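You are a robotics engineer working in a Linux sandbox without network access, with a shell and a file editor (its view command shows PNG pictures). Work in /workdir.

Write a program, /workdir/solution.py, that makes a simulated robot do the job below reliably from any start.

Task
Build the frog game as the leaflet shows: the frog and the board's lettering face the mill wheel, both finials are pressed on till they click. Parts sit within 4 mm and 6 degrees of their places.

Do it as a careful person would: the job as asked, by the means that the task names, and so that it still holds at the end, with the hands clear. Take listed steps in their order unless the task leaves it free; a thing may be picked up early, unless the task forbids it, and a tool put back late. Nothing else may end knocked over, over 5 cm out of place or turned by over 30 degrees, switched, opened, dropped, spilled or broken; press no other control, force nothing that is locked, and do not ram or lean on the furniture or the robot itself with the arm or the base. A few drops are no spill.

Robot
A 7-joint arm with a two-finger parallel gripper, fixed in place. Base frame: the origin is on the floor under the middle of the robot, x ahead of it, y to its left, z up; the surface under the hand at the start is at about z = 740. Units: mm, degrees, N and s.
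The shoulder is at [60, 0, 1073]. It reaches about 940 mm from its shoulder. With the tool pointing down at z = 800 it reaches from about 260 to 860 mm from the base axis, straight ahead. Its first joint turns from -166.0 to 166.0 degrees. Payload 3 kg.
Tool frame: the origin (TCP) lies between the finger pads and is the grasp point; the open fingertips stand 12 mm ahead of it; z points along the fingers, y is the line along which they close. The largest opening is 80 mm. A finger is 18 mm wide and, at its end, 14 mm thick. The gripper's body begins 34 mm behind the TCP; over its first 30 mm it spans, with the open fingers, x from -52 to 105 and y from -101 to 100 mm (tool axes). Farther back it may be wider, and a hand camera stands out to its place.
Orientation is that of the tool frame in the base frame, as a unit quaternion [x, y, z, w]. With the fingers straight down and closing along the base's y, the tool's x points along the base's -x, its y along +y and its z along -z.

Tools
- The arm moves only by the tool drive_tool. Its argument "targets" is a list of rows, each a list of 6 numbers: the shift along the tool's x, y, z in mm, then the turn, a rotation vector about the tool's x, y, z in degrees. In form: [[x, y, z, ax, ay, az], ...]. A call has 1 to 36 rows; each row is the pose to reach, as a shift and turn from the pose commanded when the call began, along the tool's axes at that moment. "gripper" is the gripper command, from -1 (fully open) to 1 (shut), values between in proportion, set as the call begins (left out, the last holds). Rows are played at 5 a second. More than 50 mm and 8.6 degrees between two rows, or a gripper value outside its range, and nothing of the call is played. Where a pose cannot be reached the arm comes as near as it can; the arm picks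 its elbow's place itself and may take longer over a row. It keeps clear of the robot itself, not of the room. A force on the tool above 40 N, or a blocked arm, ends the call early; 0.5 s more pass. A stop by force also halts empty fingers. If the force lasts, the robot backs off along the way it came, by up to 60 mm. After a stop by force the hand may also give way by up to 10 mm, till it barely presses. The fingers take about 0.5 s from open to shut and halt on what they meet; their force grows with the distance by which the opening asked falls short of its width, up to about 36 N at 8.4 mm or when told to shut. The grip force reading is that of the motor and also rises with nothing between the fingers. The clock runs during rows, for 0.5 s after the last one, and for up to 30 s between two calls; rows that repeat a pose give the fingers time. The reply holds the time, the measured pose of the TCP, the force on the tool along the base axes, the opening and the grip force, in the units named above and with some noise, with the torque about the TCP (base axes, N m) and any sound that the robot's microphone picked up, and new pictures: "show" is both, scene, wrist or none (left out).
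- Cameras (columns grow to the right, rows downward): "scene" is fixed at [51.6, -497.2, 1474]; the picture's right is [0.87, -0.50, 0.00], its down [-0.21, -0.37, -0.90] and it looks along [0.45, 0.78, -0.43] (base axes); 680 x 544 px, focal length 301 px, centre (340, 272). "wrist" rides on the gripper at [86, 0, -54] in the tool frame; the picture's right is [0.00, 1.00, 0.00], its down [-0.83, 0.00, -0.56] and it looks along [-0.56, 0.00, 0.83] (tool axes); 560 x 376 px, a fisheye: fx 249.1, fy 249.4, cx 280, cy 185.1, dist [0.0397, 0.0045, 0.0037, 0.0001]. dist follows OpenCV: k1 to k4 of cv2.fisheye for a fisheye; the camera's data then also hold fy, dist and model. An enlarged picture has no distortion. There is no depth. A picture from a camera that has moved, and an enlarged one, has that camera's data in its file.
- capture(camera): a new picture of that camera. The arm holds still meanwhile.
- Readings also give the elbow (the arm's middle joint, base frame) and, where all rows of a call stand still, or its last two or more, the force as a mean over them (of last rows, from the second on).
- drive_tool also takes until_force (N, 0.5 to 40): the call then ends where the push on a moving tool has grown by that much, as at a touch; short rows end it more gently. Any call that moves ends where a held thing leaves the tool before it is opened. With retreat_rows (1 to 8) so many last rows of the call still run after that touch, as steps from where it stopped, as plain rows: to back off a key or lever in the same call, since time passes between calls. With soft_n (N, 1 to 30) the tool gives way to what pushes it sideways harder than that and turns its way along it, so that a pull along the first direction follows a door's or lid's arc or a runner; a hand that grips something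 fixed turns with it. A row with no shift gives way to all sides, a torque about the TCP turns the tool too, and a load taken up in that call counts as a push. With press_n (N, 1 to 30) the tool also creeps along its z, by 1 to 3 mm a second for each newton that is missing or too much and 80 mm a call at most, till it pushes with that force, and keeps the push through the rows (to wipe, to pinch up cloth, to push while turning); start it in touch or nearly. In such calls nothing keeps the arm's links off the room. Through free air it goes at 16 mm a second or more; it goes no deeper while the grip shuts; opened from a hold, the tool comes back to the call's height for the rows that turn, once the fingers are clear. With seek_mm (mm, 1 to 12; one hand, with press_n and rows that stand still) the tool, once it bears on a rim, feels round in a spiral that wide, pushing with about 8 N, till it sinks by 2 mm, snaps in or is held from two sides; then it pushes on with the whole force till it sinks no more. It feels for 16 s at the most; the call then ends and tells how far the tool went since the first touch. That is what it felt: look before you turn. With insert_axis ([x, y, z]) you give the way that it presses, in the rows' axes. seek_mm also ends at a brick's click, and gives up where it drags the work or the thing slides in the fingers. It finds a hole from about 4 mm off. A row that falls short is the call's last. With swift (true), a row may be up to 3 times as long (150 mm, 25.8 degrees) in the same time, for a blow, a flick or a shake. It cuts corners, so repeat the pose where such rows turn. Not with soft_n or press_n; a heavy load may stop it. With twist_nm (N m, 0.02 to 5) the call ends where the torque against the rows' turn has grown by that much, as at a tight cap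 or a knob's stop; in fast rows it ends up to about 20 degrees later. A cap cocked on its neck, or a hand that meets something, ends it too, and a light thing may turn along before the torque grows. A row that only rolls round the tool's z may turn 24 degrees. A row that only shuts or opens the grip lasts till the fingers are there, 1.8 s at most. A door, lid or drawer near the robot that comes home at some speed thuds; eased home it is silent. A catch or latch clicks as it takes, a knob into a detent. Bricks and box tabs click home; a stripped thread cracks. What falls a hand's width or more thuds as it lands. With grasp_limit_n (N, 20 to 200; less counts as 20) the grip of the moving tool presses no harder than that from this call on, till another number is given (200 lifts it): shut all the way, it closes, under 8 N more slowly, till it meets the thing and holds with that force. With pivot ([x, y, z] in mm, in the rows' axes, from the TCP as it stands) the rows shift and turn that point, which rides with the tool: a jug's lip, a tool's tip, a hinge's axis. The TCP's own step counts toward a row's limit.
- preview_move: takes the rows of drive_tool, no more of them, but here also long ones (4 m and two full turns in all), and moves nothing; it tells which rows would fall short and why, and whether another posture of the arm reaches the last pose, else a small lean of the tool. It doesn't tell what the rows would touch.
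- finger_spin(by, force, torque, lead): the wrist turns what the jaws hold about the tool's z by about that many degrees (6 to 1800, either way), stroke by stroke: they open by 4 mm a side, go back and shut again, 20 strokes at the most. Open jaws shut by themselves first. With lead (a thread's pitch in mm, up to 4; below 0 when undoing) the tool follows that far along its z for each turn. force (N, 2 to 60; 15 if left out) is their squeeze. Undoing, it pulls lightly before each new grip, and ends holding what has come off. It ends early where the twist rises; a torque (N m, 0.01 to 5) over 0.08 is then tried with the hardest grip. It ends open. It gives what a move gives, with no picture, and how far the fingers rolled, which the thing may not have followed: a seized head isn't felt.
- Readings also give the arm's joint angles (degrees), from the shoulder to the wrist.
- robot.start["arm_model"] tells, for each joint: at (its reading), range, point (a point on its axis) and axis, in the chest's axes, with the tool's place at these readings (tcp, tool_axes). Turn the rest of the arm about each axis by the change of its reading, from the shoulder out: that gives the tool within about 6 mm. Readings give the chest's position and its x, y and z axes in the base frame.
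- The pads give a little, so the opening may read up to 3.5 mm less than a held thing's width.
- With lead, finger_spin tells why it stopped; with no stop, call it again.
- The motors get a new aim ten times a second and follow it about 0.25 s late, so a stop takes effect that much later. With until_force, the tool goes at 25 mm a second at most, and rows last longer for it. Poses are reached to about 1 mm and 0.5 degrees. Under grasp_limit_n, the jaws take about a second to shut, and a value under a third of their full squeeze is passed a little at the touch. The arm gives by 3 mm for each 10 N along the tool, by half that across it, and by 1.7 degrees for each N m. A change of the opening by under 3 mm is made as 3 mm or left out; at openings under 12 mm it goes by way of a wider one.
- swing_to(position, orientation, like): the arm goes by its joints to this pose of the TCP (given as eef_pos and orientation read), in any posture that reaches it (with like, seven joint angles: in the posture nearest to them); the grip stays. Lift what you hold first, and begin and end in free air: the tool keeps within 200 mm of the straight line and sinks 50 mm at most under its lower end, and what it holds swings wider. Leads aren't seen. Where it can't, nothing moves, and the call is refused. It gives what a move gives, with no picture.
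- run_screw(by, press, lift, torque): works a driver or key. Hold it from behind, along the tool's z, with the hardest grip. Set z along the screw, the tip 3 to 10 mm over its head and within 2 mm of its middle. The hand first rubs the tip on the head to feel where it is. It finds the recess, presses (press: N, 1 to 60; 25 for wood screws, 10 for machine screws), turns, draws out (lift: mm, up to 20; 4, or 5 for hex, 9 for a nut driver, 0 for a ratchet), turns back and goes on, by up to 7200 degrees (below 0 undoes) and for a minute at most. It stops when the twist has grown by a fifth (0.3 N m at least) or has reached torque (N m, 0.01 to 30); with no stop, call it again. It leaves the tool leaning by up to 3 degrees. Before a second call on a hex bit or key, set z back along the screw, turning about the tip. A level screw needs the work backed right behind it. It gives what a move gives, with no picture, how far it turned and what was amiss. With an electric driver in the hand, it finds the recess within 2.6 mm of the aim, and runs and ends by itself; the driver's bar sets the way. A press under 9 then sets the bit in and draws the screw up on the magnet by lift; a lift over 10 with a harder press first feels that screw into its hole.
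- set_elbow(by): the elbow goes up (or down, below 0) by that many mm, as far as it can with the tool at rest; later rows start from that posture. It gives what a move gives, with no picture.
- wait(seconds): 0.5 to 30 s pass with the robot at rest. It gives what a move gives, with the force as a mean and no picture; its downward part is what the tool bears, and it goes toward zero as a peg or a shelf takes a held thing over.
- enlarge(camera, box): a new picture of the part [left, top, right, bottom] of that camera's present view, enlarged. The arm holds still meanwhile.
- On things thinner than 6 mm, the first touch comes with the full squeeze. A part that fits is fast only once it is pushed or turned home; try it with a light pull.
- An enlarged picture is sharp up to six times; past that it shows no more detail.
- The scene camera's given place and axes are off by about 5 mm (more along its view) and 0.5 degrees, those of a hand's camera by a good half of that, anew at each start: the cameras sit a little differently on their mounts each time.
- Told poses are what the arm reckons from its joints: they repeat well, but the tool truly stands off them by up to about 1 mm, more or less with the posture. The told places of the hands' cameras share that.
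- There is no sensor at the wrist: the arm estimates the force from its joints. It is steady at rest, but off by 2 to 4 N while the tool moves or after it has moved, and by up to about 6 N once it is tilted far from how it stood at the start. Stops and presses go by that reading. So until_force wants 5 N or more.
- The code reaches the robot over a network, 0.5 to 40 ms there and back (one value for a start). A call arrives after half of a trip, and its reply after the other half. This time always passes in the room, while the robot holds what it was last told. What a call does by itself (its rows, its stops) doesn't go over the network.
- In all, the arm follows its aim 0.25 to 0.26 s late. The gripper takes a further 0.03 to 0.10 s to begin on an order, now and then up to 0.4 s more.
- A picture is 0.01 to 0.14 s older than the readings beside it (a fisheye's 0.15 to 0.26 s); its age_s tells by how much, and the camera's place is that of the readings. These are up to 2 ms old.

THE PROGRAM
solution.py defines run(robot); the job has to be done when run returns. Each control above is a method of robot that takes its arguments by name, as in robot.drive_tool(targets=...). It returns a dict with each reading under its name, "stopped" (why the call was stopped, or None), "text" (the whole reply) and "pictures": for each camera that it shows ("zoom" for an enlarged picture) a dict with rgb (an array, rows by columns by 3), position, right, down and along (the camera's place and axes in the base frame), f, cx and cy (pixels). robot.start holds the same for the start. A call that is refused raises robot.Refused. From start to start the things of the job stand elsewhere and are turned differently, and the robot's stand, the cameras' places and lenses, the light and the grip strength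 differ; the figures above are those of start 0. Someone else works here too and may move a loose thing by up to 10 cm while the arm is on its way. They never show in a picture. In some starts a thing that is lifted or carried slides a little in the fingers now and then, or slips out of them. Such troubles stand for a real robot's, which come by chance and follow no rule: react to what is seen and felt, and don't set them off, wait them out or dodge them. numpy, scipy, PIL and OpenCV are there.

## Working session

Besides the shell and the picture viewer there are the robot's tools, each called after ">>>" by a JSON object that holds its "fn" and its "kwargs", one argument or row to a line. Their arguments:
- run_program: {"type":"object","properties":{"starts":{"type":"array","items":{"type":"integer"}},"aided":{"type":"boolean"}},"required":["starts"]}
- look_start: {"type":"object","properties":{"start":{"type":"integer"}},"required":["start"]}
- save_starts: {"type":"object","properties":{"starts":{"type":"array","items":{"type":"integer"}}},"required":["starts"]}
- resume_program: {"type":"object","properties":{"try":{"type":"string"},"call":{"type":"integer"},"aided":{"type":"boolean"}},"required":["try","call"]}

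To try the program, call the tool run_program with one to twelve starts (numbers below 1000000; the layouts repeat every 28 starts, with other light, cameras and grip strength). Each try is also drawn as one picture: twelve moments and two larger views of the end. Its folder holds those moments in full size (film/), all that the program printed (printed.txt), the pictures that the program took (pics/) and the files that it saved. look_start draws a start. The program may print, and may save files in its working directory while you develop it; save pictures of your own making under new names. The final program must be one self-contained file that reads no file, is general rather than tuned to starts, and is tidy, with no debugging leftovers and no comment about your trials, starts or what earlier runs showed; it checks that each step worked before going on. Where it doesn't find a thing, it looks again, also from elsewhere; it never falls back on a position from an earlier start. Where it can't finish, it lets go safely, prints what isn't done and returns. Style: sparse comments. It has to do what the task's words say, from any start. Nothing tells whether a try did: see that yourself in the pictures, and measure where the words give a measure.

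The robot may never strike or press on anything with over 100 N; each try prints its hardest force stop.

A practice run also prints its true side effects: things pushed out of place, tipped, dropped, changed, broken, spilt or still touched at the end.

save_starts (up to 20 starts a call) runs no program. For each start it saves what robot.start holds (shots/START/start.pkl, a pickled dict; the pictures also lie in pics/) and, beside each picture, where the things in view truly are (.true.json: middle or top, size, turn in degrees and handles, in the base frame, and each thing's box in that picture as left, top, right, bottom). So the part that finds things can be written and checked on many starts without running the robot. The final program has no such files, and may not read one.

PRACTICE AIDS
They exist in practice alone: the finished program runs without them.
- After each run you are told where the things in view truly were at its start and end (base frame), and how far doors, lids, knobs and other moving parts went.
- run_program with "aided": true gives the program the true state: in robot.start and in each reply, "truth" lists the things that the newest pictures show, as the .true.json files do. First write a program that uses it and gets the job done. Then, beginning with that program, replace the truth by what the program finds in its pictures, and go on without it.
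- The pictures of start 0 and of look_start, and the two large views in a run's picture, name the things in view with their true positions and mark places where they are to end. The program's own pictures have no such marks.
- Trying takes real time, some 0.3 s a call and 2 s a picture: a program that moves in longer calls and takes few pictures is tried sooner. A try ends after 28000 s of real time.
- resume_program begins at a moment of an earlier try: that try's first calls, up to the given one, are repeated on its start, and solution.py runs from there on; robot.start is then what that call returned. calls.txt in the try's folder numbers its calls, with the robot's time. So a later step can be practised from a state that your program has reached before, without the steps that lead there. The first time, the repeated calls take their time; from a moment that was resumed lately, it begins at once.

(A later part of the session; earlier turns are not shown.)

```bash
cd /workdir && cat src/a_geometry.py src/b_parts.py
```

```text
"""Builds the frog game. Lengths are in mm, angles in degrees, poses are 4x4 matrices."""
import itertools
from dataclasses import dataclass, replace
from functools import lru_cache

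import cv2
import numpy as np
from numpy.linalg import inv, norm
from scipy.spatial import ConvexHull, KDTree
from scipy.spatial.transform import Rotation

# ---------------------------------------------------------------- geometry

EX, EY, EZ = np.eye(3)
SAME = np.eye(4)


def shift(x=0.0, y=0.0, z=0.0):
    T = np.eye(4)
    T[:3, 3] = x, y, z
    return T


def twist(v):
    T = shift(*v[:3])
    T[:3, :3] = cv2.Rodrigues(np.radians(np.array(v[3:], float)))[0]
    return T


def untwist(T):
    return np.r_[T[:3, 3], Rotation.from_matrix(T[:3, :3]).as_rotvec(degrees=True)]


def rx(a):
    return twist([0, 0, 0, a, 0, 0])


def ry(a):
    return twist([0, 0, 0, 0, a, 0])


def rz(a):
    return twist([0, 0, 0, 0, 0, a])


def frame(origin, axes):
    T = shift(*origin)
    T[:3, :3] = axes
    return T


def apply(T, points):
    return np.asarray(points, float) @ T[:3, :3].T + T[:3, 3]


def unit(v):
    return v / np.maximum(norm(v, axis=-1, keepdims=True), 1e-9)


def heading(v):
    return np.degrees(np.arctan2(v[1], v[0]))


def angle(a, b):
    return np.degrees(np.arccos(np.clip(unit(a) @ unit(b), -1, 1)))


def apart(A, B):
    v = untwist(inv(A) @ B)
    return norm(v[:3]), norm(v[3:])


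def onto(a, b):
    """The least turn that takes one direction to the other."""
    return twist([0, 0, 0, *(angle(a, b) * unit(np.cross(a, b)))])


def raised(T, height):
    return shift(z=height) @ T


def circle(radius, n=24):
    a = np.arange(n) * 2 * np.pi / n
    return radius * np.c_[np.cos(a), np.sin(a), np.zeros(n)]


def along(a, b, spacing):
    n = max(1, int(round(norm(b - a) / spacing)))
    return a + np.outer((np.arange(n) + 0.5) / n, b - a)


class Solid:
    """A convex piece. One without a colour only hides and blocks other things."""

    def __init__(self, points, colour=None):
        hull = ConvexHull(np.asarray(points, float))
        self.colour = colour
        self.corners = hull.points[hull.vertices]
        self.planes = hull.equations[np.unique(hull.equations.round(4), axis=0, return_index=True)[1]]
        self.edges = []
        normals = hull.equations[:, :3]
        for i, neighbours in enumerate(hull.neighbors):
            for k, j in enumerate(neighbours):
                if j > i and normals[i] @ normals[j] < 0.99999:
                    a, b = hull.points[np.delete(hull.simplices[i], k)]
                    self.edges.append((a, b, normals[i], normals[j], normals[i] + normals[j], colour))


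def box(xs, ys, zs, colour=None):
    return Solid(list(itertools.product(xs, ys, zs)), colour)


def lathe(profile, colour=None, T=SAME, n=20):
    return Solid(apply(T, np.vstack([circle(r, n) + z * EZ for r, z in profile])), colour)


def prism(outline, axis, limits, colour=None):
    return Solid([np.insert(np.array(p, float), axis, v) for p in outline for v in limits], colour)


def ellipsoid(centre, radii, colour=None, pitch=0.0):
    a = np.radians(np.arange(0, 181, 30))
    T = shift(*centre) @ rx(pitch) @ np.diag([*radii, 1.0])
    return lathe(list(zip(np.sin(a), np.cos(a))), colour, T, 14)


def rim(loop, normal, colour):
    """Edges of a hole or a printed mark in a face of the given colour."""
    loop = np.asarray(loop, float)
    middle = loop.mean(0)
    return [(a, b, normal, normal, middle - (a + b) / 2, colour) for a, b in zip(loop, np.roll(loop, 1, 0))]


class Model:
    """A rigid thing made of convex pieces, with sample points along its edges."""

    def __init__(self, solids, rims=(), spacing=3.0):
        self.solids = solids
        self.corners = np.vstack([s.corners for s in solids])
        self.low, self.high = self.corners.min(0), self.corners.max(0)
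        self.middle = (self.low + self.high) / 2
        self.radius = norm(self.corners - self.middle, axis=1).max()
        self.hull = self.corners[ConvexHull(self.corners).vertices]
        edges = [e for s in solids for e in s.edges]
        wire = np.vstack([self.hull, self.corners, *(along(a, b, 4) for a, b, *_ in edges)])
        self.wire = wire[np.unique(np.floor(wire / 4), axis=0, return_index=True)[1]]
        rows = [(p, unit(b - a), n1, n2, unit(out), colour)
                for a, b, n1, n2, out, colour in edges + list(rims) if colour for p in along(a, b, spacing)]
        if rows:
            self.points, self.tangents, self.left, self.right, self.outward, self.colours = map(np.array, zip(*rows))
            bend = np.sum(self.left * self.right, axis=1)
            self.flat, self.sharp = bend > 0.99999, bend < 0.75

    def hides(self, eye, points):
        """Which of the segments from the eye to the points pass through the thing."""
        rays = points - eye
        t = np.clip(rays @ (self.middle - eye) / np.sum(rays * rays, axis=1), 0, 1)
        near = np.flatnonzero(norm(eye + t[:, None] * rays - self.middle, axis=1) < self.radius)
        hidden = np.zeros(len(points), bool)
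        for solid in self.solids if len(near) else []:
            rate = rays[near] @ solid.planes[:, :3].T + 1e-12
            t = -(solid.planes[:, :3] @ eye + solid.planes[:, 3]) / rate
            enter = np.where(rate < 0, t, 0).max(1)
            hidden[near] |= enter < np.where(rate > 0, t, 1).min(1).clip(None, 1)
        return hidden

    def clearance(self, points, limit):
        """A lower bound on the distance of the points from the thing, up to the limit."""
        points = points[np.all((points > self.low - limit) & (points < self.high + limit), axis=1)]
        for solid in self.solids if len(points) else []:
            limit = min(limit, (points @ solid.planes[:, :3].T + solid.planes[:, 3]).max(1).min())
        return limit


def joined(placed):
    return Model([Solid(apply(T, s.corners), s.colour) for model, T in placed for s in model.solids])


def distance(first, A, second, B, limit):
    """A lower bound on the distance between two placed models, up to the limit."""
    T = inv(A) @ B
    if norm(apply(T, second.middle) - first.middle) > first.radius + second.radius + limit:
        return limit
    return min(first.clearance(apply(T, second.wire), limit), second.clearance(apply(inv(T), first.wire), limit))


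def bottom(model, T):
    return apply(T, model.hull)[:, 2].min()


def top(model, T):
    return apply(T, model.hull)[:, 2].max()


def resting(model, turn):
    """The pose in which the model, turned like that, lies on the plane z = 0 over the origin."""
    x, y, _ = apply(turn, model.middle)
    return shift(-x, -y, -bottom(model, turn)) @ turn


def nearest_axis(v):
    return np.sign(v) * (np.arange(3) == abs(v).argmax())


def levelled(model, T, floor):
    """The nearest pose in which the model lies square on a floor at that height."""
    turn = onto(T[:3, :3] @ nearest_axis(T[2, :3]), EZ) @ T
    return shift(*apply(T, model.middle)[:2], floor) @ resting(model, turn)


def line(start, end, step):
    v = untwist(inv(start) @ end)
    n = int(max(norm(v[:3]) / step, norm(v[3:]) / 8)) + 1
    return [start @ twist(v * (k + 1) / n) for k in range(n)]


# ---------------------------------------------------------------- the things

BENCH_Z = 740.0
DECK = 70.0
SIDES = (-1, 1)


def table_model():
    solids = [box((-150, 150), (-110, 110), (50, DECK), "green"), box((-149, 149), (-109, 109), (0, 50))]
    rims = rim(circle(21) + [0, -54, DECK], EZ, "green")
    for s in SIDES:
        solids += [
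            box((s * 124, s * 127.7), (-92, 70), (DECK, DECK + 8.7), "wood"),
            box((s * 136.8, s * 140.5), (-92, 70), (DECK, DECK + 8.7), "wood"),
            box((s * 124, s * 140.5), (-92, -86.2), (DECK, DECK + 8.7), "wood"),
            box((s * 24.7, s * 28.65), (3.3, 75.1), (DECK, DECK + 5.7), "wood"),
            box((-28.65, 28.65), (39.2 + s * 31.75, 39.2 + s * 35.9), (DECK, DECK + 5.7), "wood"),
            box((s * 25, s * 30), (-64, -44), (DECK, DECK + 19), "grey"),
            box((s * 33.7, s * 35.7), (-64, -44), (DECK, DECK + 29.7), "grey"),
        ]
        rims += rim(circle(16) + [s * 80, -54, DECK], EZ, "green") + rim(circle(21) + [s * 80, 40, DECK], EZ, "green")
        rims += rim(apply(shift(s * 132.1, 92.1, DECK) @ rz(45), circle(10.25, 4)), EZ, "green")
        for t in SIDES:
            prong = [(-54 + t * y, DECK + z) for y, z in ((3.4, 0), (10, 0), (10, 32), (7, 32), (3.4, 26))]
            solids.append(prism(prong, 0, (s * 25, s * 30), "grey"))
            rims += rim(circle(4.5, 16) + [s * 80 + t * 26, -54, DECK], EZ, "green")
    return Model(solids, rims, 4)


def frog_model():
    plate = [(s * (24 - inset), t * (31 - inset), z) for s in SIDES for t in SIDES
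             for inset, z in ((2, 0), (0, 2), (0, 12))]
    solids = [
        Solid(plate, "grey"),
        ellipsoid((0, 8, 27.4), (20, 20, 17.7), "lime"),
        ellipsoid((0, -4, 38), (17, 16, 17), "lime"),
        ellipsoid((0, -14.5, 47.5), (18, 17.5, 5.1), "lime", 7),
        ellipsoid((0, -9.1, 63.4), (18, 17.7, 5.4), "lime", -37),
        ellipsoid((0, -8.8, 53), (13.2, 14.7, 5), "red"),
    ]
    for s in SIDES:
        leg = np.vstack([circle(4.5, 10) + [s * 15.1, -24.6, 12], circle(4.5, 10) + [s * 17.1, -12, 32]])
        solids += [ellipsoid((s * 10.1, -0.8, 67.8), (5.6, 5.6, 5.6), "lime"),
                   ellipsoid((s * 14, 15, 19.7), (10, 10.3, 10.4), "lime"), Solid(leg, "lime")]
    return Model(solids, spacing=2.5)


def wheel_model():
    paddle = box((-19, 19), (-18.9, 18.9), (-1.4, 1.4)).corners
    return Model([*(Solid(apply(rx(s * 45), paddle), "yellow") for s in SIDES),
                  lathe([(2.9, -32.3), (2.9, 32.3)], "grey", ry(90))], spacing=2)


def hoop_model():
    rings = [apply(shift(z=36) @ ry(-a) @ shift(26.7), circle(3.9, 14)) for a in range(0, 181, 30)]
    legs = [lathe([(2.5, 0), (3.9, 1.5), (3.9, 36)], "brass", shift(s * 26), 14) for s in SIDES]
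    return Model(legs + [Solid(np.vstack(pair), "brass") for pair in zip(rings, rings[1:])], spacing=2)


def post_model():
    tenon = [(s * w, t * w, z) for s in SIDES for t in SIDES for w, z in ((5, 0), (7, 2), (7, 19))]
    solids = [Solid(tenon, "wood"), box((-6, 6), (-6, 6), (19, 114), "wood"),
              lathe([(4, 114), (4, 123), (3, 125)], "wood", n=16)]
    for s, t in itertools.product(SIDES, SIDES):
        solids.append(Solid([(s * x, t * y, z) for inner, z in ((4.4, 19), (4.4, 110), (5.8, 114))
                             for x in (inner, 11) for y in (inner, 11)], "wood"))
    return Model(solids, spacing=2)


def back_board_model():
    half = [(121, 0), (125.2, 5), (125.2, 90.5), (40, 114.5), (0, 118)]
    stripe = [(-95, -4, 40), (95, -4, 40), (95, -4, 48), (-95, -4, 48)]
    return Model([prism([(s * x, z) for s in SIDES for x, z in half], 1, (-4, 4), "green")], rim(stripe, -EY, "green"), 2)


def side_board_model():
    outline = [(82.5, 0), (85.5, 3), (85.5, 92), (55, 92), (-70, 44), (-85.5, 30), (-85.5, 3), (-82.5, 0)]
    return Model([prism(outline, 0, (-4, 4), "red")], spacing=2)


def finial_model():
    ball = [(9, 12), (12, 16), (13.35, 19.3), (13.35, 24.2), (11.7, 30), (4.9, 35), (1, 35.7)]
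    return Model([lathe(profile, "red", n=32) for profile in ([(14, 0), (14, 5.1), (9, 7.1)], [(9, 7), (9, 12)], ball)],
                 rim(circle(4.9, 12), -EZ, "red"), 1.5)


def holder_model():
    return Model([box((-90, 90), (-55, 55), (0, 21.6), "brown")], spacing=4)


def rack_model():
    blocks = [box((x + s * 5, x + s * 13), (y - 10, y + 10), (8, 26)) for x in (-52, 0, 52) for s in SIDES for y in (-55, 55)]
    return Model([box((-70, 70), (-80, 80), (0, 8), "brown"), *blocks], spacing=4)


def leaflet_model():
    sheet = prism([(-95.5, 4), (60, 266), (61, 265), (-94.5, 3)], 0, (-210.5, 210.5), "paper")
    return Model([sheet, box((-210, 210), (-93, 96), (0, 3))], spacing=8)


@lru_cache(maxsize=None)
def gripper_model(gap):
    solids = [prism([(s * x, z) for s in SIDES for x, z in ((23, -35), (33, -85), (33, -100))], 1, (-101, 101))]
    for s in SIDES:
        for outline in (((0, 12), (14, 12), (14, -10), (0, -10)), ((8, -10), (15, -10), (28, -26), (28, -36), (12, -36))):
            solids.append(prism([(s * (gap / 2 + y), z) for y, z in outline], 0, (-9.2, 9.2)))
    return Model(solids)


@lru_cache(maxsize=None)
def hand_model(gap):
    camera = prism([(66, -60), (100, -39), (106, -44), (116, -66), (65, -115), (30, -115)], 1, (-17, 17))
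    return Model([*gripper_model(gap).solids, camera, box((-53, -28), (-28, 28), (-48, -112)),
                  box((-38, 38), (-94, 94), (-100, -155)), lathe([(47, -104), (50, -175), (56, -295)], n=12)])


ROD = Model([lathe([(1, 0), (1, 1)], n=10)])
DOWN = ry(180)
EIGHT_WAYS = tuple(rz(a) for a in range(0, 360, 45))


@dataclass
class Grip:
    pose: np.ndarray  # of the tool, in the part's frame
    width: float
    cost: float = 0.0
    lean: np.ndarray = None  # how closing the fingers tips the part in its slot
    opening: float = 0.0
    by_tips: bool = False

    def at(self, pose):
        return pose @ self.lean @ self.pose


def grips(width, points, azimuths, tilts, rolls=(0,), leans=(0,), back=0, cost=0.0, play=14):
    """All mixes of the choices, each angle either way; upright ones at the first point cost least."""
    found = []
    azimuths = sorted({(s * a + b) % 360 for s in SIDES for a in azimuths for b in (0, 180)})
    both = [sorted({s * v for v in values for s in SIDES}) for values in (tilts, rolls, leans)]
    for point, azimuth, tilt, roll, lean in itertools.product(points, azimuths, *both):
        pose = shift(*point) @ rz(azimuth) @ ry(tilt) @ rx(roll) @ shift(z=back) @ DOWN
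        extra = norm(np.subtract(point, points[0])) / 100 + (abs(tilt) + abs(roll)) / 60 + abs(lean) / 2
        opening = min(width + play + 3 * abs(lean) + abs(roll) / 5, 80)
        found.append(Grip(pose, width, cost + extra, rz(azimuth) @ rx(lean) @ rz(-azimuth), opening))
    return found


def lying(turn, found):
    """Grips that are given for a part which is turned like that."""
    return [replace(g, pose=inv(turn) @ g.pose) for g in found]


UP_TO_55 = (0, 12, 24, 35, 45, 55)
ALL_ROUND = (*UP_TO_55, 70, 90, 110, 125, 140)

FROG_GRIPS = (grips(39.5, [(0, 0, 45)], [90], ALL_ROUND)
              + grips(40.5, [(0, 0, 45)], [70, 90], ALL_ROUND, (0, 14), cost=1.5, play=18)
              + grips(62, [(0, 0, 15)], [0], ALL_ROUND[3:], (0, 12), cost=2, play=18))
WHEEL_GRIPS = (grips(28, [(0, 0, 16.5)], [0], UP_TO_55, (0, 11))
               + grips(28, [(-8, 0, 16.5), (8, 0, 16.5)], [0], range(0, 31, 6), (0, 7, 14), cost=1.5)
               + grips(64.5, [(0, 0, 0)], [90, 78], UP_TO_55, (0, 11), cost=2))
HOOP_GRIPS = (grips(7.5, [(0, 0, 62.5)], [0], (0, 10, 20, 30), (0, 14, 28), back=4)
              + grips(59.5, [(0, 0, 34)], [90], ALL_ROUND[3:], (0, 12), back=3, cost=3, play=12))
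POST_GRIPS = (grips(22, [(0, 0, 97), (0, 0, 75), (0, 0, 50)], [0, 90], ALL_ROUND)
              + grips(22, [(0, 0, 97), (0, 0, 75), (0, 0, 50)], [0, 90], ALL_ROUND, cost=2, play=6))
BACK_GRIPS = grips(8, [(0, 0, 99), (-50, 0, 94), (50, 0, 94), (-95, 0, 83), (95, 0, 83)], [0], range(0, 41, 8), leans=(0, 4))
SIDE_GRIPS = (grips(8, [(0, 12, 58), (0, 50, 73), (0, -25, 45), (0, -60, 33)], [90], range(0, 57, 8), leans=(0, 4))
              + [g for y, height in ((-30, 62), (-55, 52), (-15, 68))
                 for g in lying(rx(-90), grips(height, [(0, height / 2, -y)], [0], ALL_ROUND[3:], (0, 14), back=3, cost=3, play=12))])
FINIAL_GRIPS = (grips(26.5, [(0, 0, 22)], range(0, 91, 30), ALL_ROUND)
                + lying(ry(90), grips(26.5, [(22, 0, 0)], [0, 12], UP_TO_55, (0, 12), cost=2.5, play=18))
                + [g for back in (0, 5) for g in lying(ry(90), grips(
                    36, [(15, 0, 0)], range(30, 91, 15), UP_TO_55, (0, 12), back=back, cost=3.5 + back / 2, play=18))])


@dataclass
class Kind:
    name: str
    model: Model
    patch: tuple  # colour, width and height of what catches the eye, and how far off the middle that may be
    lies: tuple = (SAME,)  # the ways it can lie, the usual one first
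    grips: list = ()
    alike: tuple = (SAME,)  # turns that leave it the same in its seat
    same: tuple = (SAME,)  # turns that can't be seen
    stands: tuple = ()  # the ways it can be put down on the bench
    cores: tuple = ((0, 0, 0),)  # points over which a fingertip can press on it

    def usual(self, pose):
        """Of the poses that look the same, the one nearest to the usual way of lying."""
        return pose @ max(self.same, key=lambda turn: pose[2, :3] @ turn[:3, :3] @ self.lies[0][2, :3])


TABLE = Kind("game table", table_model(), ("green", 200, DECK, 50))
RACK = Kind("board rack", rack_model(), ("red", 90, 50, 80))
HOLDER = Kind("post holder", holder_model(), ("brass", 30, 65, 80))
LEAFLET = Kind("leaflet", leaflet_model(), ("paper", 250, 80, 200))
FROG = Kind("frog", frog_model(), ("lime", 45, 40, 24), (SAME,), FROG_GRIPS, stands=EIGHT_WAYS, cores=[(0, 0, 35)])
WHEEL = Kind("mill wheel", wheel_model(), ("yellow", 30, 18, 14), (SAME,), WHEEL_GRIPS,
             [rz(a) @ rx(b) for b in (0, -10, 10, -20, 20) for a in (0, 180)], [rx(a) for a in range(0, 360, 90)], EIGHT_WAYS[:4])
HOOP = Kind("hoop", hoop_model(), ("brass", 40, 4, 36), (rx(90),), HOOP_GRIPS, (SAME, rz(180)),
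            stands=[T @ rx(90) for T in EIGHT_WAYS], cores=[(0, 0, 62.7), (-26, 0, 30), (26, 0, 30)])
POST = Kind("corner post", post_model(), ("wood", 40, 11, 60), (ry(90), SAME), POST_GRIPS, EIGHT_WAYS[::2],
            stands=[T @ ry(90) for T in EIGHT_WAYS], cores=[(0, 0, z) for z in (65, 32, 100)])
BACK = Kind("back board", back_board_model(), ("green", 110, 8, 70), (rx(90), rx(-90)), BACK_GRIPS,
            stands=EIGHT_WAYS, cores=[(x, 0, 55) for x in (0, -70, 70)])
SIDE = Kind("side board", side_board_model(), ("red", 70, 8, 50), (ry(90), ry(-90)), SIDE_GRIPS,
            stands=[T @ ry(a) for T in EIGHT_WAYS for a in (0, 90, -90)], cores=[(0, 12, 38), (0, -45, 25), (0, 60, 25), (0, 60, 70)])
FINIAL = Kind("finial", finial_model(), ("red", 27, 14, 14), (ry(90), SAME), FINIAL_GRIPS, [rz(a) for a in range(0, 360, 15)],
              [rz(a) for a in range(360)], (SAME, *(T @ ry(90) for T in EIGHT_WAYS)), [(0, 0, 22)])
```

```bash
cd /workdir && cat src/c_vision.py
```

```text
# ---------------------------------------------------------------- seeing

# Each colour is a convex patch in the plane of log(red / green) and log(green / blue).
COLOURS = {name: ConvexHull(np.multiply(patch, (1, 0.6))).equations.tolist() for name, patch in {
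    "green": [(-1.6, -0.1), (-0.05, -0.1), (-0.02, 0.7), (-1.6, 0.7)],
    "lime": [(-1.0, 0.6), (-0.04, 0.45), (-0.04, 3.0), (-1.0, 3.0)],
    "red": [(0.2, -0.4), (3.0, -0.4), (3.0, 0.7), (0.72, 0.7)],
    "yellow": [(-0.08, 0.3), (0.5, 0.95), (0.5, 4.0), (-0.08, 4.0)],
    "brass": [(-0.28, 0.6), (0.1, 0.55), (0.9, 1.15), (0.9, 4.0), (-0.28, 4.0)],
    "wood": [(0.05, 0.3), (0.5, 0.3), (0.75, 1.2), (0.1, 1.2)],
    "brown": [(0.18, 0.1), (0.9, 0.1), (0.9, 1.1), (0.18, 1.1)],
    "grey": [(-0.12, -0.3), (0.22, -0.3), (0.22, 0.6), (-0.12, 0.6)],
    "paper": [(-0.08, -0.08), (0.18, -0.08), (0.18, 0.32), (-0.08, 0.32)],
}.items()}
LEVEL, FREE = (8, 8, 0.5, 0.1, 0.1, 10), (8, 8, 8, 12, 12, 12)
SEEN, SURE = 0.3, 0.42


def likeness(rgb, colour):
    logs = np.log(rgb + np.float32(4))
    a, b = logs[..., 0] - logs[..., 1], 0.6 * (logs[..., 1] - logs[..., 2])
    outside = np.max([u * a + v * b + w for u, v, w in COLOURS[colour]], axis=0)
    return np.clip(0.5 - outside / 0.16, 0, 1)


def bounding(inner, outer, colours):
    """How far rows of samples inside an edge have their colour, and how far it ends at the edge."""
    own, ends = np.zeros((2, *inner.shape[:2]), np.float32)
    for colour in set(colours):
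        rows = colours == colour
        own[rows] = likeness(inner[rows], colour)
        if colour == "brown":
            ends[rows] = 1.2 * inner[rows, :, 1] < outer[rows, :, 1]
        else:
            ends[rows] = 1 - likeness(outer[rows], colour)
    return own, own * (0.35 + 0.65 * ends)


def camera_pose(picture):
    axes = np.array([picture["right"], picture["down"], picture["along"]]).T
    return frame(picture["position"], Rotation.from_matrix(axes).as_matrix())


def to_pixels(lens, points):
    """Projects points given in the camera's frame."""
    xy, z = points[..., :2], points[..., 2:]
    if lens.get("model") == "fisheye":
        theta = np.minimum(np.arctan2(norm(xy, axis=-1, keepdims=True), z), 1.6)
        flat = unit(xy) * theta * np.polyval([*lens["dist"][::-1], 1], theta ** 2)
    else:
        flat = xy / np.maximum(z, 1.0)
    return flat * [lens["f"], lens.get("fy", lens["f"])] + [lens["cx"] - 0.5, lens["cy"] - 0.5]


def sample(image, pixels):
    grid = pixels.astype(np.float32)
    return cv2.remap(image, grid[..., 0], grid[..., 1], cv2.INTER_LINEAR, borderMode=cv2.BORDER_REPLICATE)


class Camera:
    """Holds what is learnt about the error of a camera's mount."""

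    def __init__(self):
        self.error = np.eye(4)


class View:
    def __init__(self, picture, camera, screens=()):
        self.lens, self.camera, self.screens = picture, camera, list(screens)
        self.told = camera_pose(picture)
        self.size = np.array(picture["rgb"].shape[1::-1])
        self.rgb = cv2.GaussianBlur(picture["rgb"].astype(np.float32), (0, 0), 0.7)

    @property
    def pose(self):
        return self.told @ self.camera.error

    def project(self, points):
        return to_pixels(self.lens, apply(inv(self.pose), points))

    def shows(self, points, screens=(), border=4):
        pixels = self.project(points)
        seen = np.all((pixels > border) & (pixels < self.size - 1 - border), axis=1)
        for model, T in [*self.screens, *screens]:
            seen[seen] = ~model.hides(apply(inv(T), self.pose[:3, 3]), apply(inv(T), points[seen]))
        return seen


def visible_edges(model, T, view, screens=()):
    """Indices of the edge samples in sight, and which of them bound a colour."""
    eye = apply(inv(T), view.pose[:3, 3])
    sight = unit(eye - model.points)
    left, right = np.sum(model.left * sight, axis=1), np.sum(model.right * sight, axis=1)
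    front = np.minimum(left, right) > 0.12
    outline = (left * right < 0) | (front & model.flat)
    index = np.flatnonzero((outline | front & model.sharp) & (abs(np.sum(model.tangents * sight, axis=1)) < 0.95))
    probes = model.points[index] + 0.15 * model.outward[index] + 0.6 * sight[index]
    index = index[view.shows(apply(T, probes), [(model, T), *screens])]
    return index, outline[index]


def edge_frames(model, T, view, index):
    """Pixels, tangents, outward normals and pixels per mm of edge samples."""
    points = model.points[index]
    pixels, ahead, outside = (view.project(apply(T, points + 0.1 * step))
                              for step in (0, model.tangents[index], model.outward[index]))
    tangents = unit(ahead - pixels)
    normals = tangents[:, ::-1] * [1, -1]
    normals *= np.where(np.sum(normals * (outside - pixels), axis=1) < 0, -1, 1)[:, None]
    return pixels, tangents, normals, view.lens["f"] / apply(inv(view.pose) @ T, points)[:, 2]


@dataclass
class Matches:
    view: View
    points: np.ndarray
    normals: np.ndarray
    pixels: np.ndarray
    weights: np.ndarray
    outline: np.ndarray
    coloured: np.ndarray
    scale: np.ndarray

    def misfit(self, camera_from_thing):
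        pixels = to_pixels(self.view.lens, apply(camera_from_thing, self.points))
        return np.sum((pixels - self.pixels) * self.normals, axis=1) / self.scale


def match_edges(model, T, view, screens, reach):
    """Looks for the picture's edge within reach of each visible edge sample."""
    index, outline = visible_edges(model, T, view, screens)
    if len(index) < 5:
        return None
    pixels, tangents, normals, scale = edge_frames(model, T, view, index)
    span = np.maximum(reach * scale, 1.5)[:, None]
    inset = int(np.clip(0.9 * np.median(scale), 3, 8))
    n = int(min(np.median(span), 60)) + inset + 2
    steps = np.arange(-n, n + 1.0)
    line = pixels[:, None] + steps[:, None] * normals[:, None]
    strip = sum(sample(view.rgb, line + k * tangents[:, None]) for k in (-1.5, 0, 1.5)) / 3
    slope = norm(np.gradient(strip, axis=1), axis=2)
    inner, bounded = bounding(np.roll(strip, inset, axis=1), np.roll(strip, -inset, axis=1), model.colours[index])
    contrast = slope / (slope + 2 + 0.03 * strip.mean(2))
    peaks = (slope >= np.roll(slope, 1, axis=1)) & (slope > np.roll(slope, -1, axis=1)) & (contrast > 0.25)
    merit = contrast * np.where(outline[:, None], 0.15 + 0.85 * bounded, 0.1 + 0.2 * inner)
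    score = merit * peaks * np.exp(-(steps / span) ** 2) * (abs(steps) < np.minimum(n - inset + 1, 1.5 * span))
    rows, best = np.arange(len(index)), score.argmax(1).clip(1, 2 * n - 1)
    before, at, after = (slope[rows, best + k] for k in (-1, 0, 1))
    offset = steps[best] + np.clip(0.5 * (after - before) / np.maximum(2 * at - before - after, 1e-6), -0.5, 0.5)
    weights = merit[rows, best] * (score[rows, best] > 0)
    return Matches(view, model.points[index], normals, pixels + offset[:, None] * normals, weights, outline,
                   inner[rows, best], scale)


def solve(misfit, x, sigma, weights, width, rounds=3):
    """Robust Gauss-Newton steps with a Gaussian prior about zero."""
    for _ in range(rounds):
        r = misfit(x)
        J = np.array([misfit(x + d) - r for d in 1e-3 * np.eye(len(x))]).T / 1e-3
        w = weights / (1 + (r / width) ** 2) ** 2 / (2 * width) ** 2
        H = J.T @ (J * w[:, None]) + np.diag(sigma ** -2.0)
        x = x - np.linalg.solve(H, J.T @ (w * r) + x / sigma ** 2)
    return x


@dataclass
class Fit:
    pose: np.ndarray
    quality: float = 0.0  # the share of the outline that was found, in the right colour
    count: int = 0
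    merit: float = 0.0  # a finer score, for choosing between fits

    @property
    def evidence(self):
        return self.count * max(self.merit - 0.15, 0.01)


def fit(model, guess, views, sigma, screens=(), pivot=None, reaches=(5, 3, 1.5, 0.8, 0.6)):
    """Moves the model onto the edges in the views. Sigma is the prior, in the pivot's frame."""
    pivot = shift(*apply(guess, model.middle)) if pivot is None else pivot
    local, x = inv(pivot) @ guess, np.zeros(6)
    for reach in reaches:
        found = [m for v in views if (m := match_edges(model, pivot @ twist(x) @ local, v, screens, reach))]
        if not found:
            return Fit(guess)
        cameras = [inv(m.view.pose) @ pivot for m in found]

        def misfit(x):
            return np.concatenate([m.misfit(C @ twist(x) @ local) for m, C in zip(found, cameras)])

        weights, outline, coloured, scale = (np.concatenate([getattr(m, name) for m in found])
                                             for name in ("weights", "outline", "coloured", "scale"))
        x = solve(misfit, x, np.array(sigma, float), weights, np.maximum(0.5 * reach, 0.7 / scale))
    off = abs(misfit(x)) / np.maximum(0.6, 1.2 / scale)
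    good, merit, count = (off < 1) & (weights > 0) & (coloured > 0.3), np.sqrt(weights) / (1 + 4 * off ** 2), outline.sum()
    return Fit(pivot @ twist(x) @ local, good[outline].sum() / (count + 3), count, merit[outline].sum() / (count + 3))


def calibrate(camera, model, T, views, screens=()):
    """Finds the error of the camera's mount from views of one thing from several sides."""
    sigma = np.r_[3, 3, 3, 0.4, 0.4, 0.4, 20, 20, 0.7, 0.05, 0.05, 5, [0.15, 0.15, 0.15, 0.02, 0.02, 0.02] * len(views)]
    x = np.r_[untwist(camera.error), np.zeros(len(sigma) - 6)]
    found = []
    for view in views:
        rough = rank(model, [raised(T, h) for h in (-6, 0, 6)], grid(25, 2), [view], screens, 2)[0][1]
        own = fit(model, rough, [view], (8, 8, 8, 1, 1, 2), screens)
        found.append(match_edges(model, own.pose, view, screens, 0.8))

    def misfit(x):
        return np.concatenate([m.misfit(inv(m.view.told @ twist(x[:6]) @ twist(wobble)) @ T @ twist(x[6:12]))
                               for m, wobble in zip(found, x[12:].reshape(-1, 6))])

    for width in (8, 2, 0.6, 0.3):
        weights = np.concatenate([m.weights for m in found]) * (width / 0.3) ** 2
        x = solve(misfit, x, sigma, weights, width, 2)
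    camera.error = twist(x[:6])
    return T @ twist(x[6:12]), abs(x[12:] / sigma[12:]).max()


def align(view, model, T, screens, sigma, guess=None):
    """Corrects the view's camera so that it shows the model where that is known to be."""
    found = fit(model, T if guess is None else guess, [view], sigma, screens, view.pose)
    if found.merit > SEEN and found.count > 60:
        view.camera.error = inv(view.told) @ T @ inv(found.pose) @ view.pose
    return found.merit > SEEN and found.count > 60


def grid(radius, step):
    ticks = np.arange(-(radius // step), radius // step + 1) * step
    return np.array([(x, y, 0.0) for x in ticks for y in ticks if np.hypot(x, y) <= radius])


def rank(model, poses, offsets, views, screens, step):
    """Slides each pose over the offsets to where its outline best bounds its colours; best first."""
    ranked = []
    for T in poses:
        total, count = np.zeros(len(offsets)), 12
        for view in views:
            index, outline = visible_edges(model, T, view, screens)
            index = index[outline][::1 + outline.sum() // 130]
            if len(index) < 5:
                continue
            _, _, normals, scale = edge_frames(model, T, view, index)
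            pixels = view.project(apply(T, model.points[index])[:, None] + offsets)
            across = (normals * np.maximum(1.5, 0.6 * step * scale)[:, None])[:, None]
            inner, outer = sample(view.rgb, pixels - across), sample(view.rgb, pixels + across)
            change = norm(inner - outer, axis=2)
            merit = change / (change + 8 + 0.15 * inner.mean(2)) * (0.1 + bounding(inner, outer, model.colours[index])[1])
            total, count = total + merit.sum(0), count + len(index)
        ranked.append((total.max() / count, shift(*offsets[total.argmax()]) @ T))
    return sorted(ranked, key=lambda item: -item[0])


def blobs(view, colour, height, size, centre, radius, count, screens=()):
    """Places on a level plane where the view shows a patch of the colour about that wide."""
    step = max(3.0, size / 16)
    ticks = np.arange(-radius, radius, step)
    points = np.dstack([*np.meshgrid(centre[0] + ticks, centre[1] + ticks), np.full((len(ticks),) * 2, height)])
    pixels = view.project(points)
    own = likeness(sample(view.rgb, pixels), colour) * np.all((pixels > 0) & (pixels < view.size), axis=2)
    own[own > 0] *= view.shows(points[own > 0] + 0.3 * (points[own > 0] - view.pose[:3, 3]), screens)
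    n = int(size / step)
    response = cv2.blur(own, (n, n)) - cv2.blur(own, (3 * n, 3 * n))
    places = []
    while len(places) < count and response.max() > 0.06:
        places.append(points.reshape(-1, 3)[response.argmax()])
        response[norm(points - places[-1], axis=2) < size] = 0
    return places


def triangulate(model, T, views, sigma, screens):
    """Fits the model in all views, starting from a fit in the first that may be off in depth."""
    ray = unit(apply(T, model.middle) - views[0].pose[:3, 3])
    depths = np.outer([0] if sigma is LEVEL else range(-70, 40, 2), ray)
    return fit(model, rank(model, [T], depths, views, screens, 3)[0][1], views, sigma, screens, reaches=(8, 5, 3, 2, 1, 0.6))


def search(model, rests, radius, views, screens, sigma=LEVEL):
    """The best fit of the model within the radius of one of the poses, turned any way about the vertical."""
    step = np.clip(model.radius / 18, 2.5, 10)
    yaws = np.linspace(0, 360, 4 * int(np.clip(0.7 * model.radius / step, 4, 12)), endpoint=False)
    middles = [apply(T, model.middle) for T in rests]
    poses = [shift(*p) @ rz(a) @ shift(*-p) @ T for T, p in zip(rests, middles) for a in yaws]
    ranked = rank(model, poses, grid(radius, step), views[:1], screens, step)[:6 if sigma is LEVEL else 14]
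    fits = [fit(model, T, views[:1], sigma, screens, reaches=(2 * step, 1.5 * step, step, 2, 1, 0.6)) for _, T in ranked]
    if views[1:]:
        fits = [triangulate(model, f.pose, views, sigma, screens) for f in fits]
    return max(fits, key=lambda f: f.evidence)
```

```bash
cd /workdir && cat src/d_kinematics.py src/e_arm.py && cat src/f_scene.py | head -150
```

```text
# ---------------------------------------------------------------- the arm


class Trouble(Exception):
    """A step did not go as planned."""


class Kinematics:
    def __init__(self, start):
        model = start["arm_model"]
        chest = frame(start["chest position"], np.array(start["chest axes"]).T)
        self.at = np.array(model["at"])
        self.limits = np.array(model["range"]).T
        self.points = apply(chest, model["point"])
        self.axes = unit(np.array(model["axis"]) @ chest[:3, :3].T)
        self.tool = chest @ frame(model["tcp"], Rotation.from_matrix(np.array(model["tool_axes"]).T).as_matrix())
        self.shoulder = self.points[0]

    def forward(self, q):
        """Tool poses, joint points and joint axes for rows of joint angles."""
        T = np.tile(np.eye(4), (len(q), 1, 1))
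        points, axes = [], []
        for point, axis, turn in zip(self.points, self.axes, np.radians(q - self.at).T):
            points.append(T[:, :3, :3] @ point + T[:, :3, 3])
            axes.append(T[:, :3, :3] @ axis)
            K, turn = np.cross(np.eye(3), axis), turn[:, None, None]
            step = np.tile(np.eye(4), (len(q), 1, 1))
            step[:, :3, :3] += np.sin(turn) * K + (1 - np.cos(turn)) * (K @ K)
            step[:, :3, 3] = point - step[:, :3, :3] @ point
            T = T @ step
        return T @ self.tool, np.stack(points, 1), np.stack(axes, 1)

    def inverse(self, goals, seeds=None):
        """Joint angles with the elbow up, and a cost that is infinite where a goal is out of reach."""
        goals = np.array(goals)
        low, high = self.limits[0] + 7, self.limits[1] - 7
        low[3], high[3] = 33, self.limits[1, 3] - 3
        if seeds is None:
            R = goals[:, :3, :3] @ DOWN[:3, :3]
            azimuth = heading([R[:, 0, 0] + R[:, 1, 1], R[:, 1, 0] - R[:, 0, 1]])
            q = np.tile([0.0, 25, 0, 110, 0, 45, 0], (len(goals), 1))
            q[:, 0] = heading((goals[:, :3, 3] - 200 * goals[:, :3, 2] - self.shoulder).T)
            centre = self.limits[:, 6].mean()
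            q[:, 6] = (q[:, 0] - azimuth - centre + 180) % 360 - 180 + centre
        else:
            q = np.broadcast_to(seeds, (len(goals), 7)).astype(float)
        freedom = np.array([1, 1, 0.05, 1, 1, 1, 1])
        for _ in range(30):
            q = np.clip(q, low, high)
            T, points, axes = self.forward(q)
            turn = Rotation.from_matrix(goals[:, :3, :3] @ T[:, :3, :3].transpose(0, 2, 1)).as_rotvec()
            error = np.c_[(goals[:, :3, 3] - T[:, :3, 3]) / 300, turn]
            missed = norm(error, axis=1)
            if missed.max() < 1e-3:
                break
            Jt = np.concatenate([np.cross(axes, T[:, None, :3, 3] - points) / 300, axes], axis=2)
            free = Jt * freedom[:, None]
            pull = np.linalg.solve(Jt.transpose(0, 2, 1) @ free + 1e-3 * np.eye(6), error[..., None])
            step = np.degrees(free @ pull)[..., 0]
            q = q + step / np.maximum(1, abs(step).max(1, keepdims=True) / 25)
        q = np.clip(q, low, high)
        cramped = np.maximum(0, 1 - np.minimum(q - low, high - q) / 20)
        return q, np.where(missed < 2e-3, np.sum(cramped ** 2, axis=1), np.inf)


class Arm:
    def __init__(self, robot):
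        self.robot, self.kinematics, self.camera = robot, Kinematics(robot.start), Camera()
        self.clicks = 0
        self.note(robot.start)
        self.lens = robot.capture(camera="wrist")["pictures"]["wrist"]
        self.mount = inv(self.pose) @ camera_pose(self.lens)
        self.fixed = View(robot.start["pictures"]["scene"], Camera())

    def note(self, reply):
        self.pose = frame(reply["eef_pos"], Rotation.from_quat(reply["orientation"]).as_matrix())
        self.joints, self.gap = np.array(reply["joint angles"]), reply["finger_gap"]
        self.push, self.stopped = reply["wrist_force"][2], reply["stopped"]
        self.clicks += any(sound in str(reply.get("heard")) for sound in ("snap", "click"))
        self.still, self.picture = False, None
        return not self.stopped

    def follow(self, poses, **options):
        """Plays the poses as rows, measured from where the tool is. True unless it was stopped."""
        origin = self.pose
        for k in range(0, len(poses), 36):
            rows = [untwist(inv(origin) @ T).tolist() for T in poses[k:k + 36]]
            if not self.note(self.robot.drive_tool(targets=rows, **options)):
                return False
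            origin = poses[k + len(rows) - 1]
        return True

    def drive(self, goal, step=30, **options):
        return self.follow(line(self.pose, goal, step), **options)

    def rise(self, height, step=30):
        return self.drive(raised(self.pose, height), step)

    def settle(self, goal, heights):
        """Comes down over the goal in steps, each of which makes up for the error of the last."""
        return all(self.drive(raised(goal, height), 5, until_force=9) for height in heights)

    def swing(self, joints):
        """Goes by the joints, or by rows along the same way where that is refused."""
        for q in np.linspace(self.joints, joints, int(abs(joints - self.joints)[0] / 60) + 2)[1:]:
            way = self.kinematics.forward(np.linspace(self.joints, q, int(abs(q - self.joints).max() / 10) + 2))[0][1:]
            quaternion = Rotation.from_matrix(way[-1][:3, :3]).as_quat()
            try:
                self.note(self.robot.swing_to(position=way[-1][:3, 3].tolist(), orientation=quaternion.tolist(), like=q.tolist()))
            except self.robot.Refused:
                self.follow([T for a, b in zip([self.pose, *way], way) for T in line(a, b, 30)])
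            if self.stopped:
                return False
        return True

    def set_gap(self, gap):
        self.follow([self.pose] * 2, gripper=float(np.clip(1 - gap / 40, -1, 1)))

    def rest(self):
        if not self.still:
            self.note(self.robot.wait(seconds=0.5))
            self.still = True

    def as_view(self, picture):
        return View(picture, self.camera, [(gripper_model(round(self.gap)), self.pose)])

    def view(self):
        self.rest()
        self.picture = self.picture or self.robot.capture(camera="wrist")["pictures"]["wrist"]
        return self.as_view(self.picture)

    def enlarge(self, camera, lens, pose, centre, radius):
        self.rest()
        p = apply(inv(pose), centre)
        half = min(radius * norm(p) / max(p[2], 1), 0.9 * p[2])
        pixels = to_pixels(lens, p + half * np.array([EX, -EX, EY, -EY]))
        low, high = np.maximum(pixels.min(0), 0), np.minimum(pixels.max(0), lens["rgb"].shape[1::-1])
        if angle(p, EZ) < 65 and min(high - low) >= 20:
            return self.robot.enlarge(camera=camera, box=[int(v) for v in (*low, *high)])["pictures"]["zoom"]

    def zoom(self, centre, radius):
        """The hand camera's enlarged view of a ball in the room, or its whole view if that is no better."""
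        picture = self.enlarge("wrist", self.lens, self.pose @ self.mount @ self.camera.error, centre, radius)
        return self.as_view(picture) if picture else self.view()

    def watch(self, centre, radius):
        """The same for the fixed camera."""
        fixed = self.fixed
        radius = max(radius, norm(centre - fixed.pose[:3, 3]) / 7)
        picture = self.enlarge("scene", fixed.lens, fixed.pose, centre, radius)
        picture = picture or self.robot.capture(camera="scene")["pictures"]["scene"]
        return View(picture, fixed.camera, self.body(self.pose, self.joints))

    def body(self, pose, joints):
        """The hand and the links as placed models."""
        _, (points,), _ = self.kinematics.forward(joints[None])
        chain = [points[0] - 350 * EZ, points[1], points[3], points[5], points[6]]
        links = [(ROD, shift(*a) @ onto(EZ, b - a) @ shift(z=-r) @ np.diag([r, r, norm(b - a) + 2 * r, 1]))
                 for a, b, r in zip(chain, chain[1:], (105, 105, 90, 65))]
        return [(hand_model(round(self.gap)), pose), *links]


# ---------------------------------------------------------------- the scene


@dataclass
class Place:
    stand: "Thing"  # None on the bench
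    local: np.ndarray
    depth: float  # how far a part goes down from the first touch
    cost: float = 0.0

    @property
    def pose(self):
        return self.stand.pose @ self.local if self.stand else self.local


class Thing:
    """Its pose is kept relative to what carries it, and is None while it has to be looked for."""

    def __init__(self, kind, seat=None, carrier=None, local=None):
        self.kind, self.model, self.name, self.seat = kind, kind.model, kind.name, seat
        self.carrier, self.local, self.gripped, self.hint = carrier, local, None, None
        self.clicked = self.detour = self.fallen = False
        self.views, self.leads, self.bound_for = [], [], []

    @property
    def seated(self):
        return self.carrier is self.seat.stand

    @property
    def done(self):
        return self.seated and (self.clicked or self.kind is not FINIAL)

    @property
    def pose(self):
        base = SAME if self.carrier is None else self.carrier.pose
        return None if base is None or self.local is None else base @ self.local

    @property
    def middle(self):
        return apply(self.pose, self.model.middle)

    def put(self, pose, carrier=None):
        self.carrier, self.local = carrier, self.kind.usual(pose) if carrier is None else inv(carrier.pose) @ pose

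    def lose(self):
        if self.pose is not None:
            self.hint = self.middle
        self.fallen |= self.carrier is not None
        self.carrier = self.local = None


class Scene:
    def __init__(self, arm):
        self.arm = arm
        self.table, self.rack, self.holder, self.leaflet = self.fixtures = [Thing(k) for k in (TABLE, RACK, HOLDER, LEAFLET)]

        def seat(x, y, z, depth):
            return Place(self.table, shift(x, y, DECK + z), depth)

        posts = [Thing(POST, seat(s * 132.1, 92.1, -19, 19), self.holder, shift(s * 30 - 25, 25, 6)) for s in SIDES]
        self.parts = [
            Thing(FROG, seat(0, 39.2, 0, 6)),
            Thing(WHEEL, seat(0, -54, 22, 12)),
            *(Thing(HOOP, seat(s * 80, -54, -20, 20), self.holder, shift(s * 45, -30, 6)) for s in SIDES),
            *posts,
            Thing(BACK, seat(0, 92.1, 0, 95), self.rack, shift(-52, 0, 8) @ rz(90)),
            *(Thing(SIDE, seat(s * 132.2, 0, 0, 95), self.rack, shift(26 - s * 26, 0, 8)) for s in SIDES),
            *(Thing(FINIAL, Place(post, shift(z=115), 10)) for post in posts),
        ]
        self.slots = [(p.kind, Place(p.carrier, p.local, 17)) for p in self.parts if p.carrier is self.holder]
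        racked = ([(BACK, shift(y=y) @ rz(90)) for y in (0, -55, 55)] + [(SIDE, shift(y=y)) for y in (0, -25, 25)]
                  + [(SIDE, shift(0, y - 40, 85.5) @ rx(-90)) for y in (-55, 55)])
        self.slots += [(kind, Place(self.rack, shift(x, 0, 8) @ rz(a) @ T, 19))
                       for kind, T in racked for x in (-52, 0, 52) for a in (0, 180)]
        self.ground, self.two_cameras = [], False

    def known(self, *without):
        return [t for t in self.fixtures + self.parts if t.pose is not None and t not in without]

    def held(self):
        return next((p for p in self.parts if p.carrier is self.arm), None)

    def screens(self, *without):
        return [(t.model, t.pose) for t in self.known(*without)]

    def outline(self, thing):
        """The model to look for, with what a stand still holds, and the things that may hide it."""
        load = [p for p in self.parts if p.carrier is thing and thing is not self.table]
        model = joined([(thing.model, SAME), *((p.model, p.local) for p in load)]) if load else thing.model
        return model, self.screens(thing, *load)

    def floor(self, point, without=None):
        """The height of what a thing would lie on there."""
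        for stand, height in ((self.table, DECK), (self.holder, HOLDER.model.high[2]), (self.rack, 8)):
            if stand in self.known(without) and all(abs(apply(inv(stand.pose), point)[:2]) < stand.model.high[:2]):
                return stand.pose[2, 3] + height
        return BENCH_Z if self.table.pose is None else self.table.pose[2, 3]

    def align_cameras(self, overview):
        """Learns how the fixed camera sits, from its view of what the hand's camera has found."""
        model = joined(self.screens(self.leaflet))
        offsets = grid(30, 2) @ overview.pose[:3, :3].T
        guess = rank(model, [SAME], offsets, [overview], (), 2)[0][1]
        self.two_cameras = align(overview, model, SAME, (), (6, 6, 12, 0.6, 0.6, 0.6), guess)

    def side_views(self, centre, radius, stand=None):
        """The fixed camera's view, if it can be used, brought in line with a stand that was just measured."""
        views = [self.arm.watch(centre, radius)] if self.two_cameras else []
        if views and stand:
            model, screens = self.outline(stand)
            align(views[0], model, stand.pose, screens, (0.1, 0.1, 0.1, 0.08, 0.08, 0.01))
        return views

    def close_ups(self, part, stand=None):
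        radius = part.model.radius + 12
        return [self.arm.zoom(part.middle, radius), *self.side_views(part.middle, radius, stand)]

    def sightings(self, thing, centre, radius):
        """Where the thing may lie, by its colour, and how far off each of those points it may be."""
        view, (colour, width, height, spread) = self.arm.view(), thing.kind.patch
        screens = [(model, T) for model, T in self.outline(thing)[1]
                   if not thing.fallen or {colour, "paper"} & set(model.colours)]
        eye, points = view.pose[:3, 3], []
        for p in blobs(view, colour, BENCH_Z + height, width, centre, radius, 4, screens):
            ray = [p + (eye - p) * k / (eye - p)[2] - height * EZ for k in range(int(DECK), -1, -2)]
            points.append((next((q for q in ray if q[2] < self.floor(q, thing) + 2), ray[-1]), spread))
        if thing.fallen or thing in self.fixtures:
            points += [(centre + step, 120) for step in sorted(grid(250 * (thing.kind is POST), 170), key=norm)]
        return [(np.r_[p[:2], self.floor(p, thing)], reach) for p, reach in points]

    def spot(self, thing, centre, radius, least=SEEN):
        """Looks for the thing about the centre, from where the hand is."""
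        if thing.fallen:
            return self.spot_in_slot(thing) or self.follow_leads(thing) or self.gather_leads(thing, centre, radius)
        (model, screens), best = self.outline(thing), Fit(None)
        for point, reach in self.sightings(thing, centre, radius):
            if best.merit < SURE:
                view = self.arm.view() if thing in self.fixtures else self.arm.zoom(point + 15 * EZ, model.radius + reach + 15)
                found = search(model, [shift(*point) @ resting(model, turn) for turn in thing.kind.lies], reach, [view], screens)
                if found.merit > best.merit and found.count > 30 and self.vacant(thing, found.pose):
                    best = found
        if best.merit > least:
            thing.put(best.pose)
            self.ground += list(apply(best.pose, thing.model.hull)[:, :2])
        return best.merit > least

    def spot_in_slot(self, part):
        """Sees whether a part that fell has dropped into a slot or its seat below."""
        model, screens = part.model, self.screens(part)
        places = [p for p in [part.seat, *self.free_slots(part)] if p.stand.pose is not None
```

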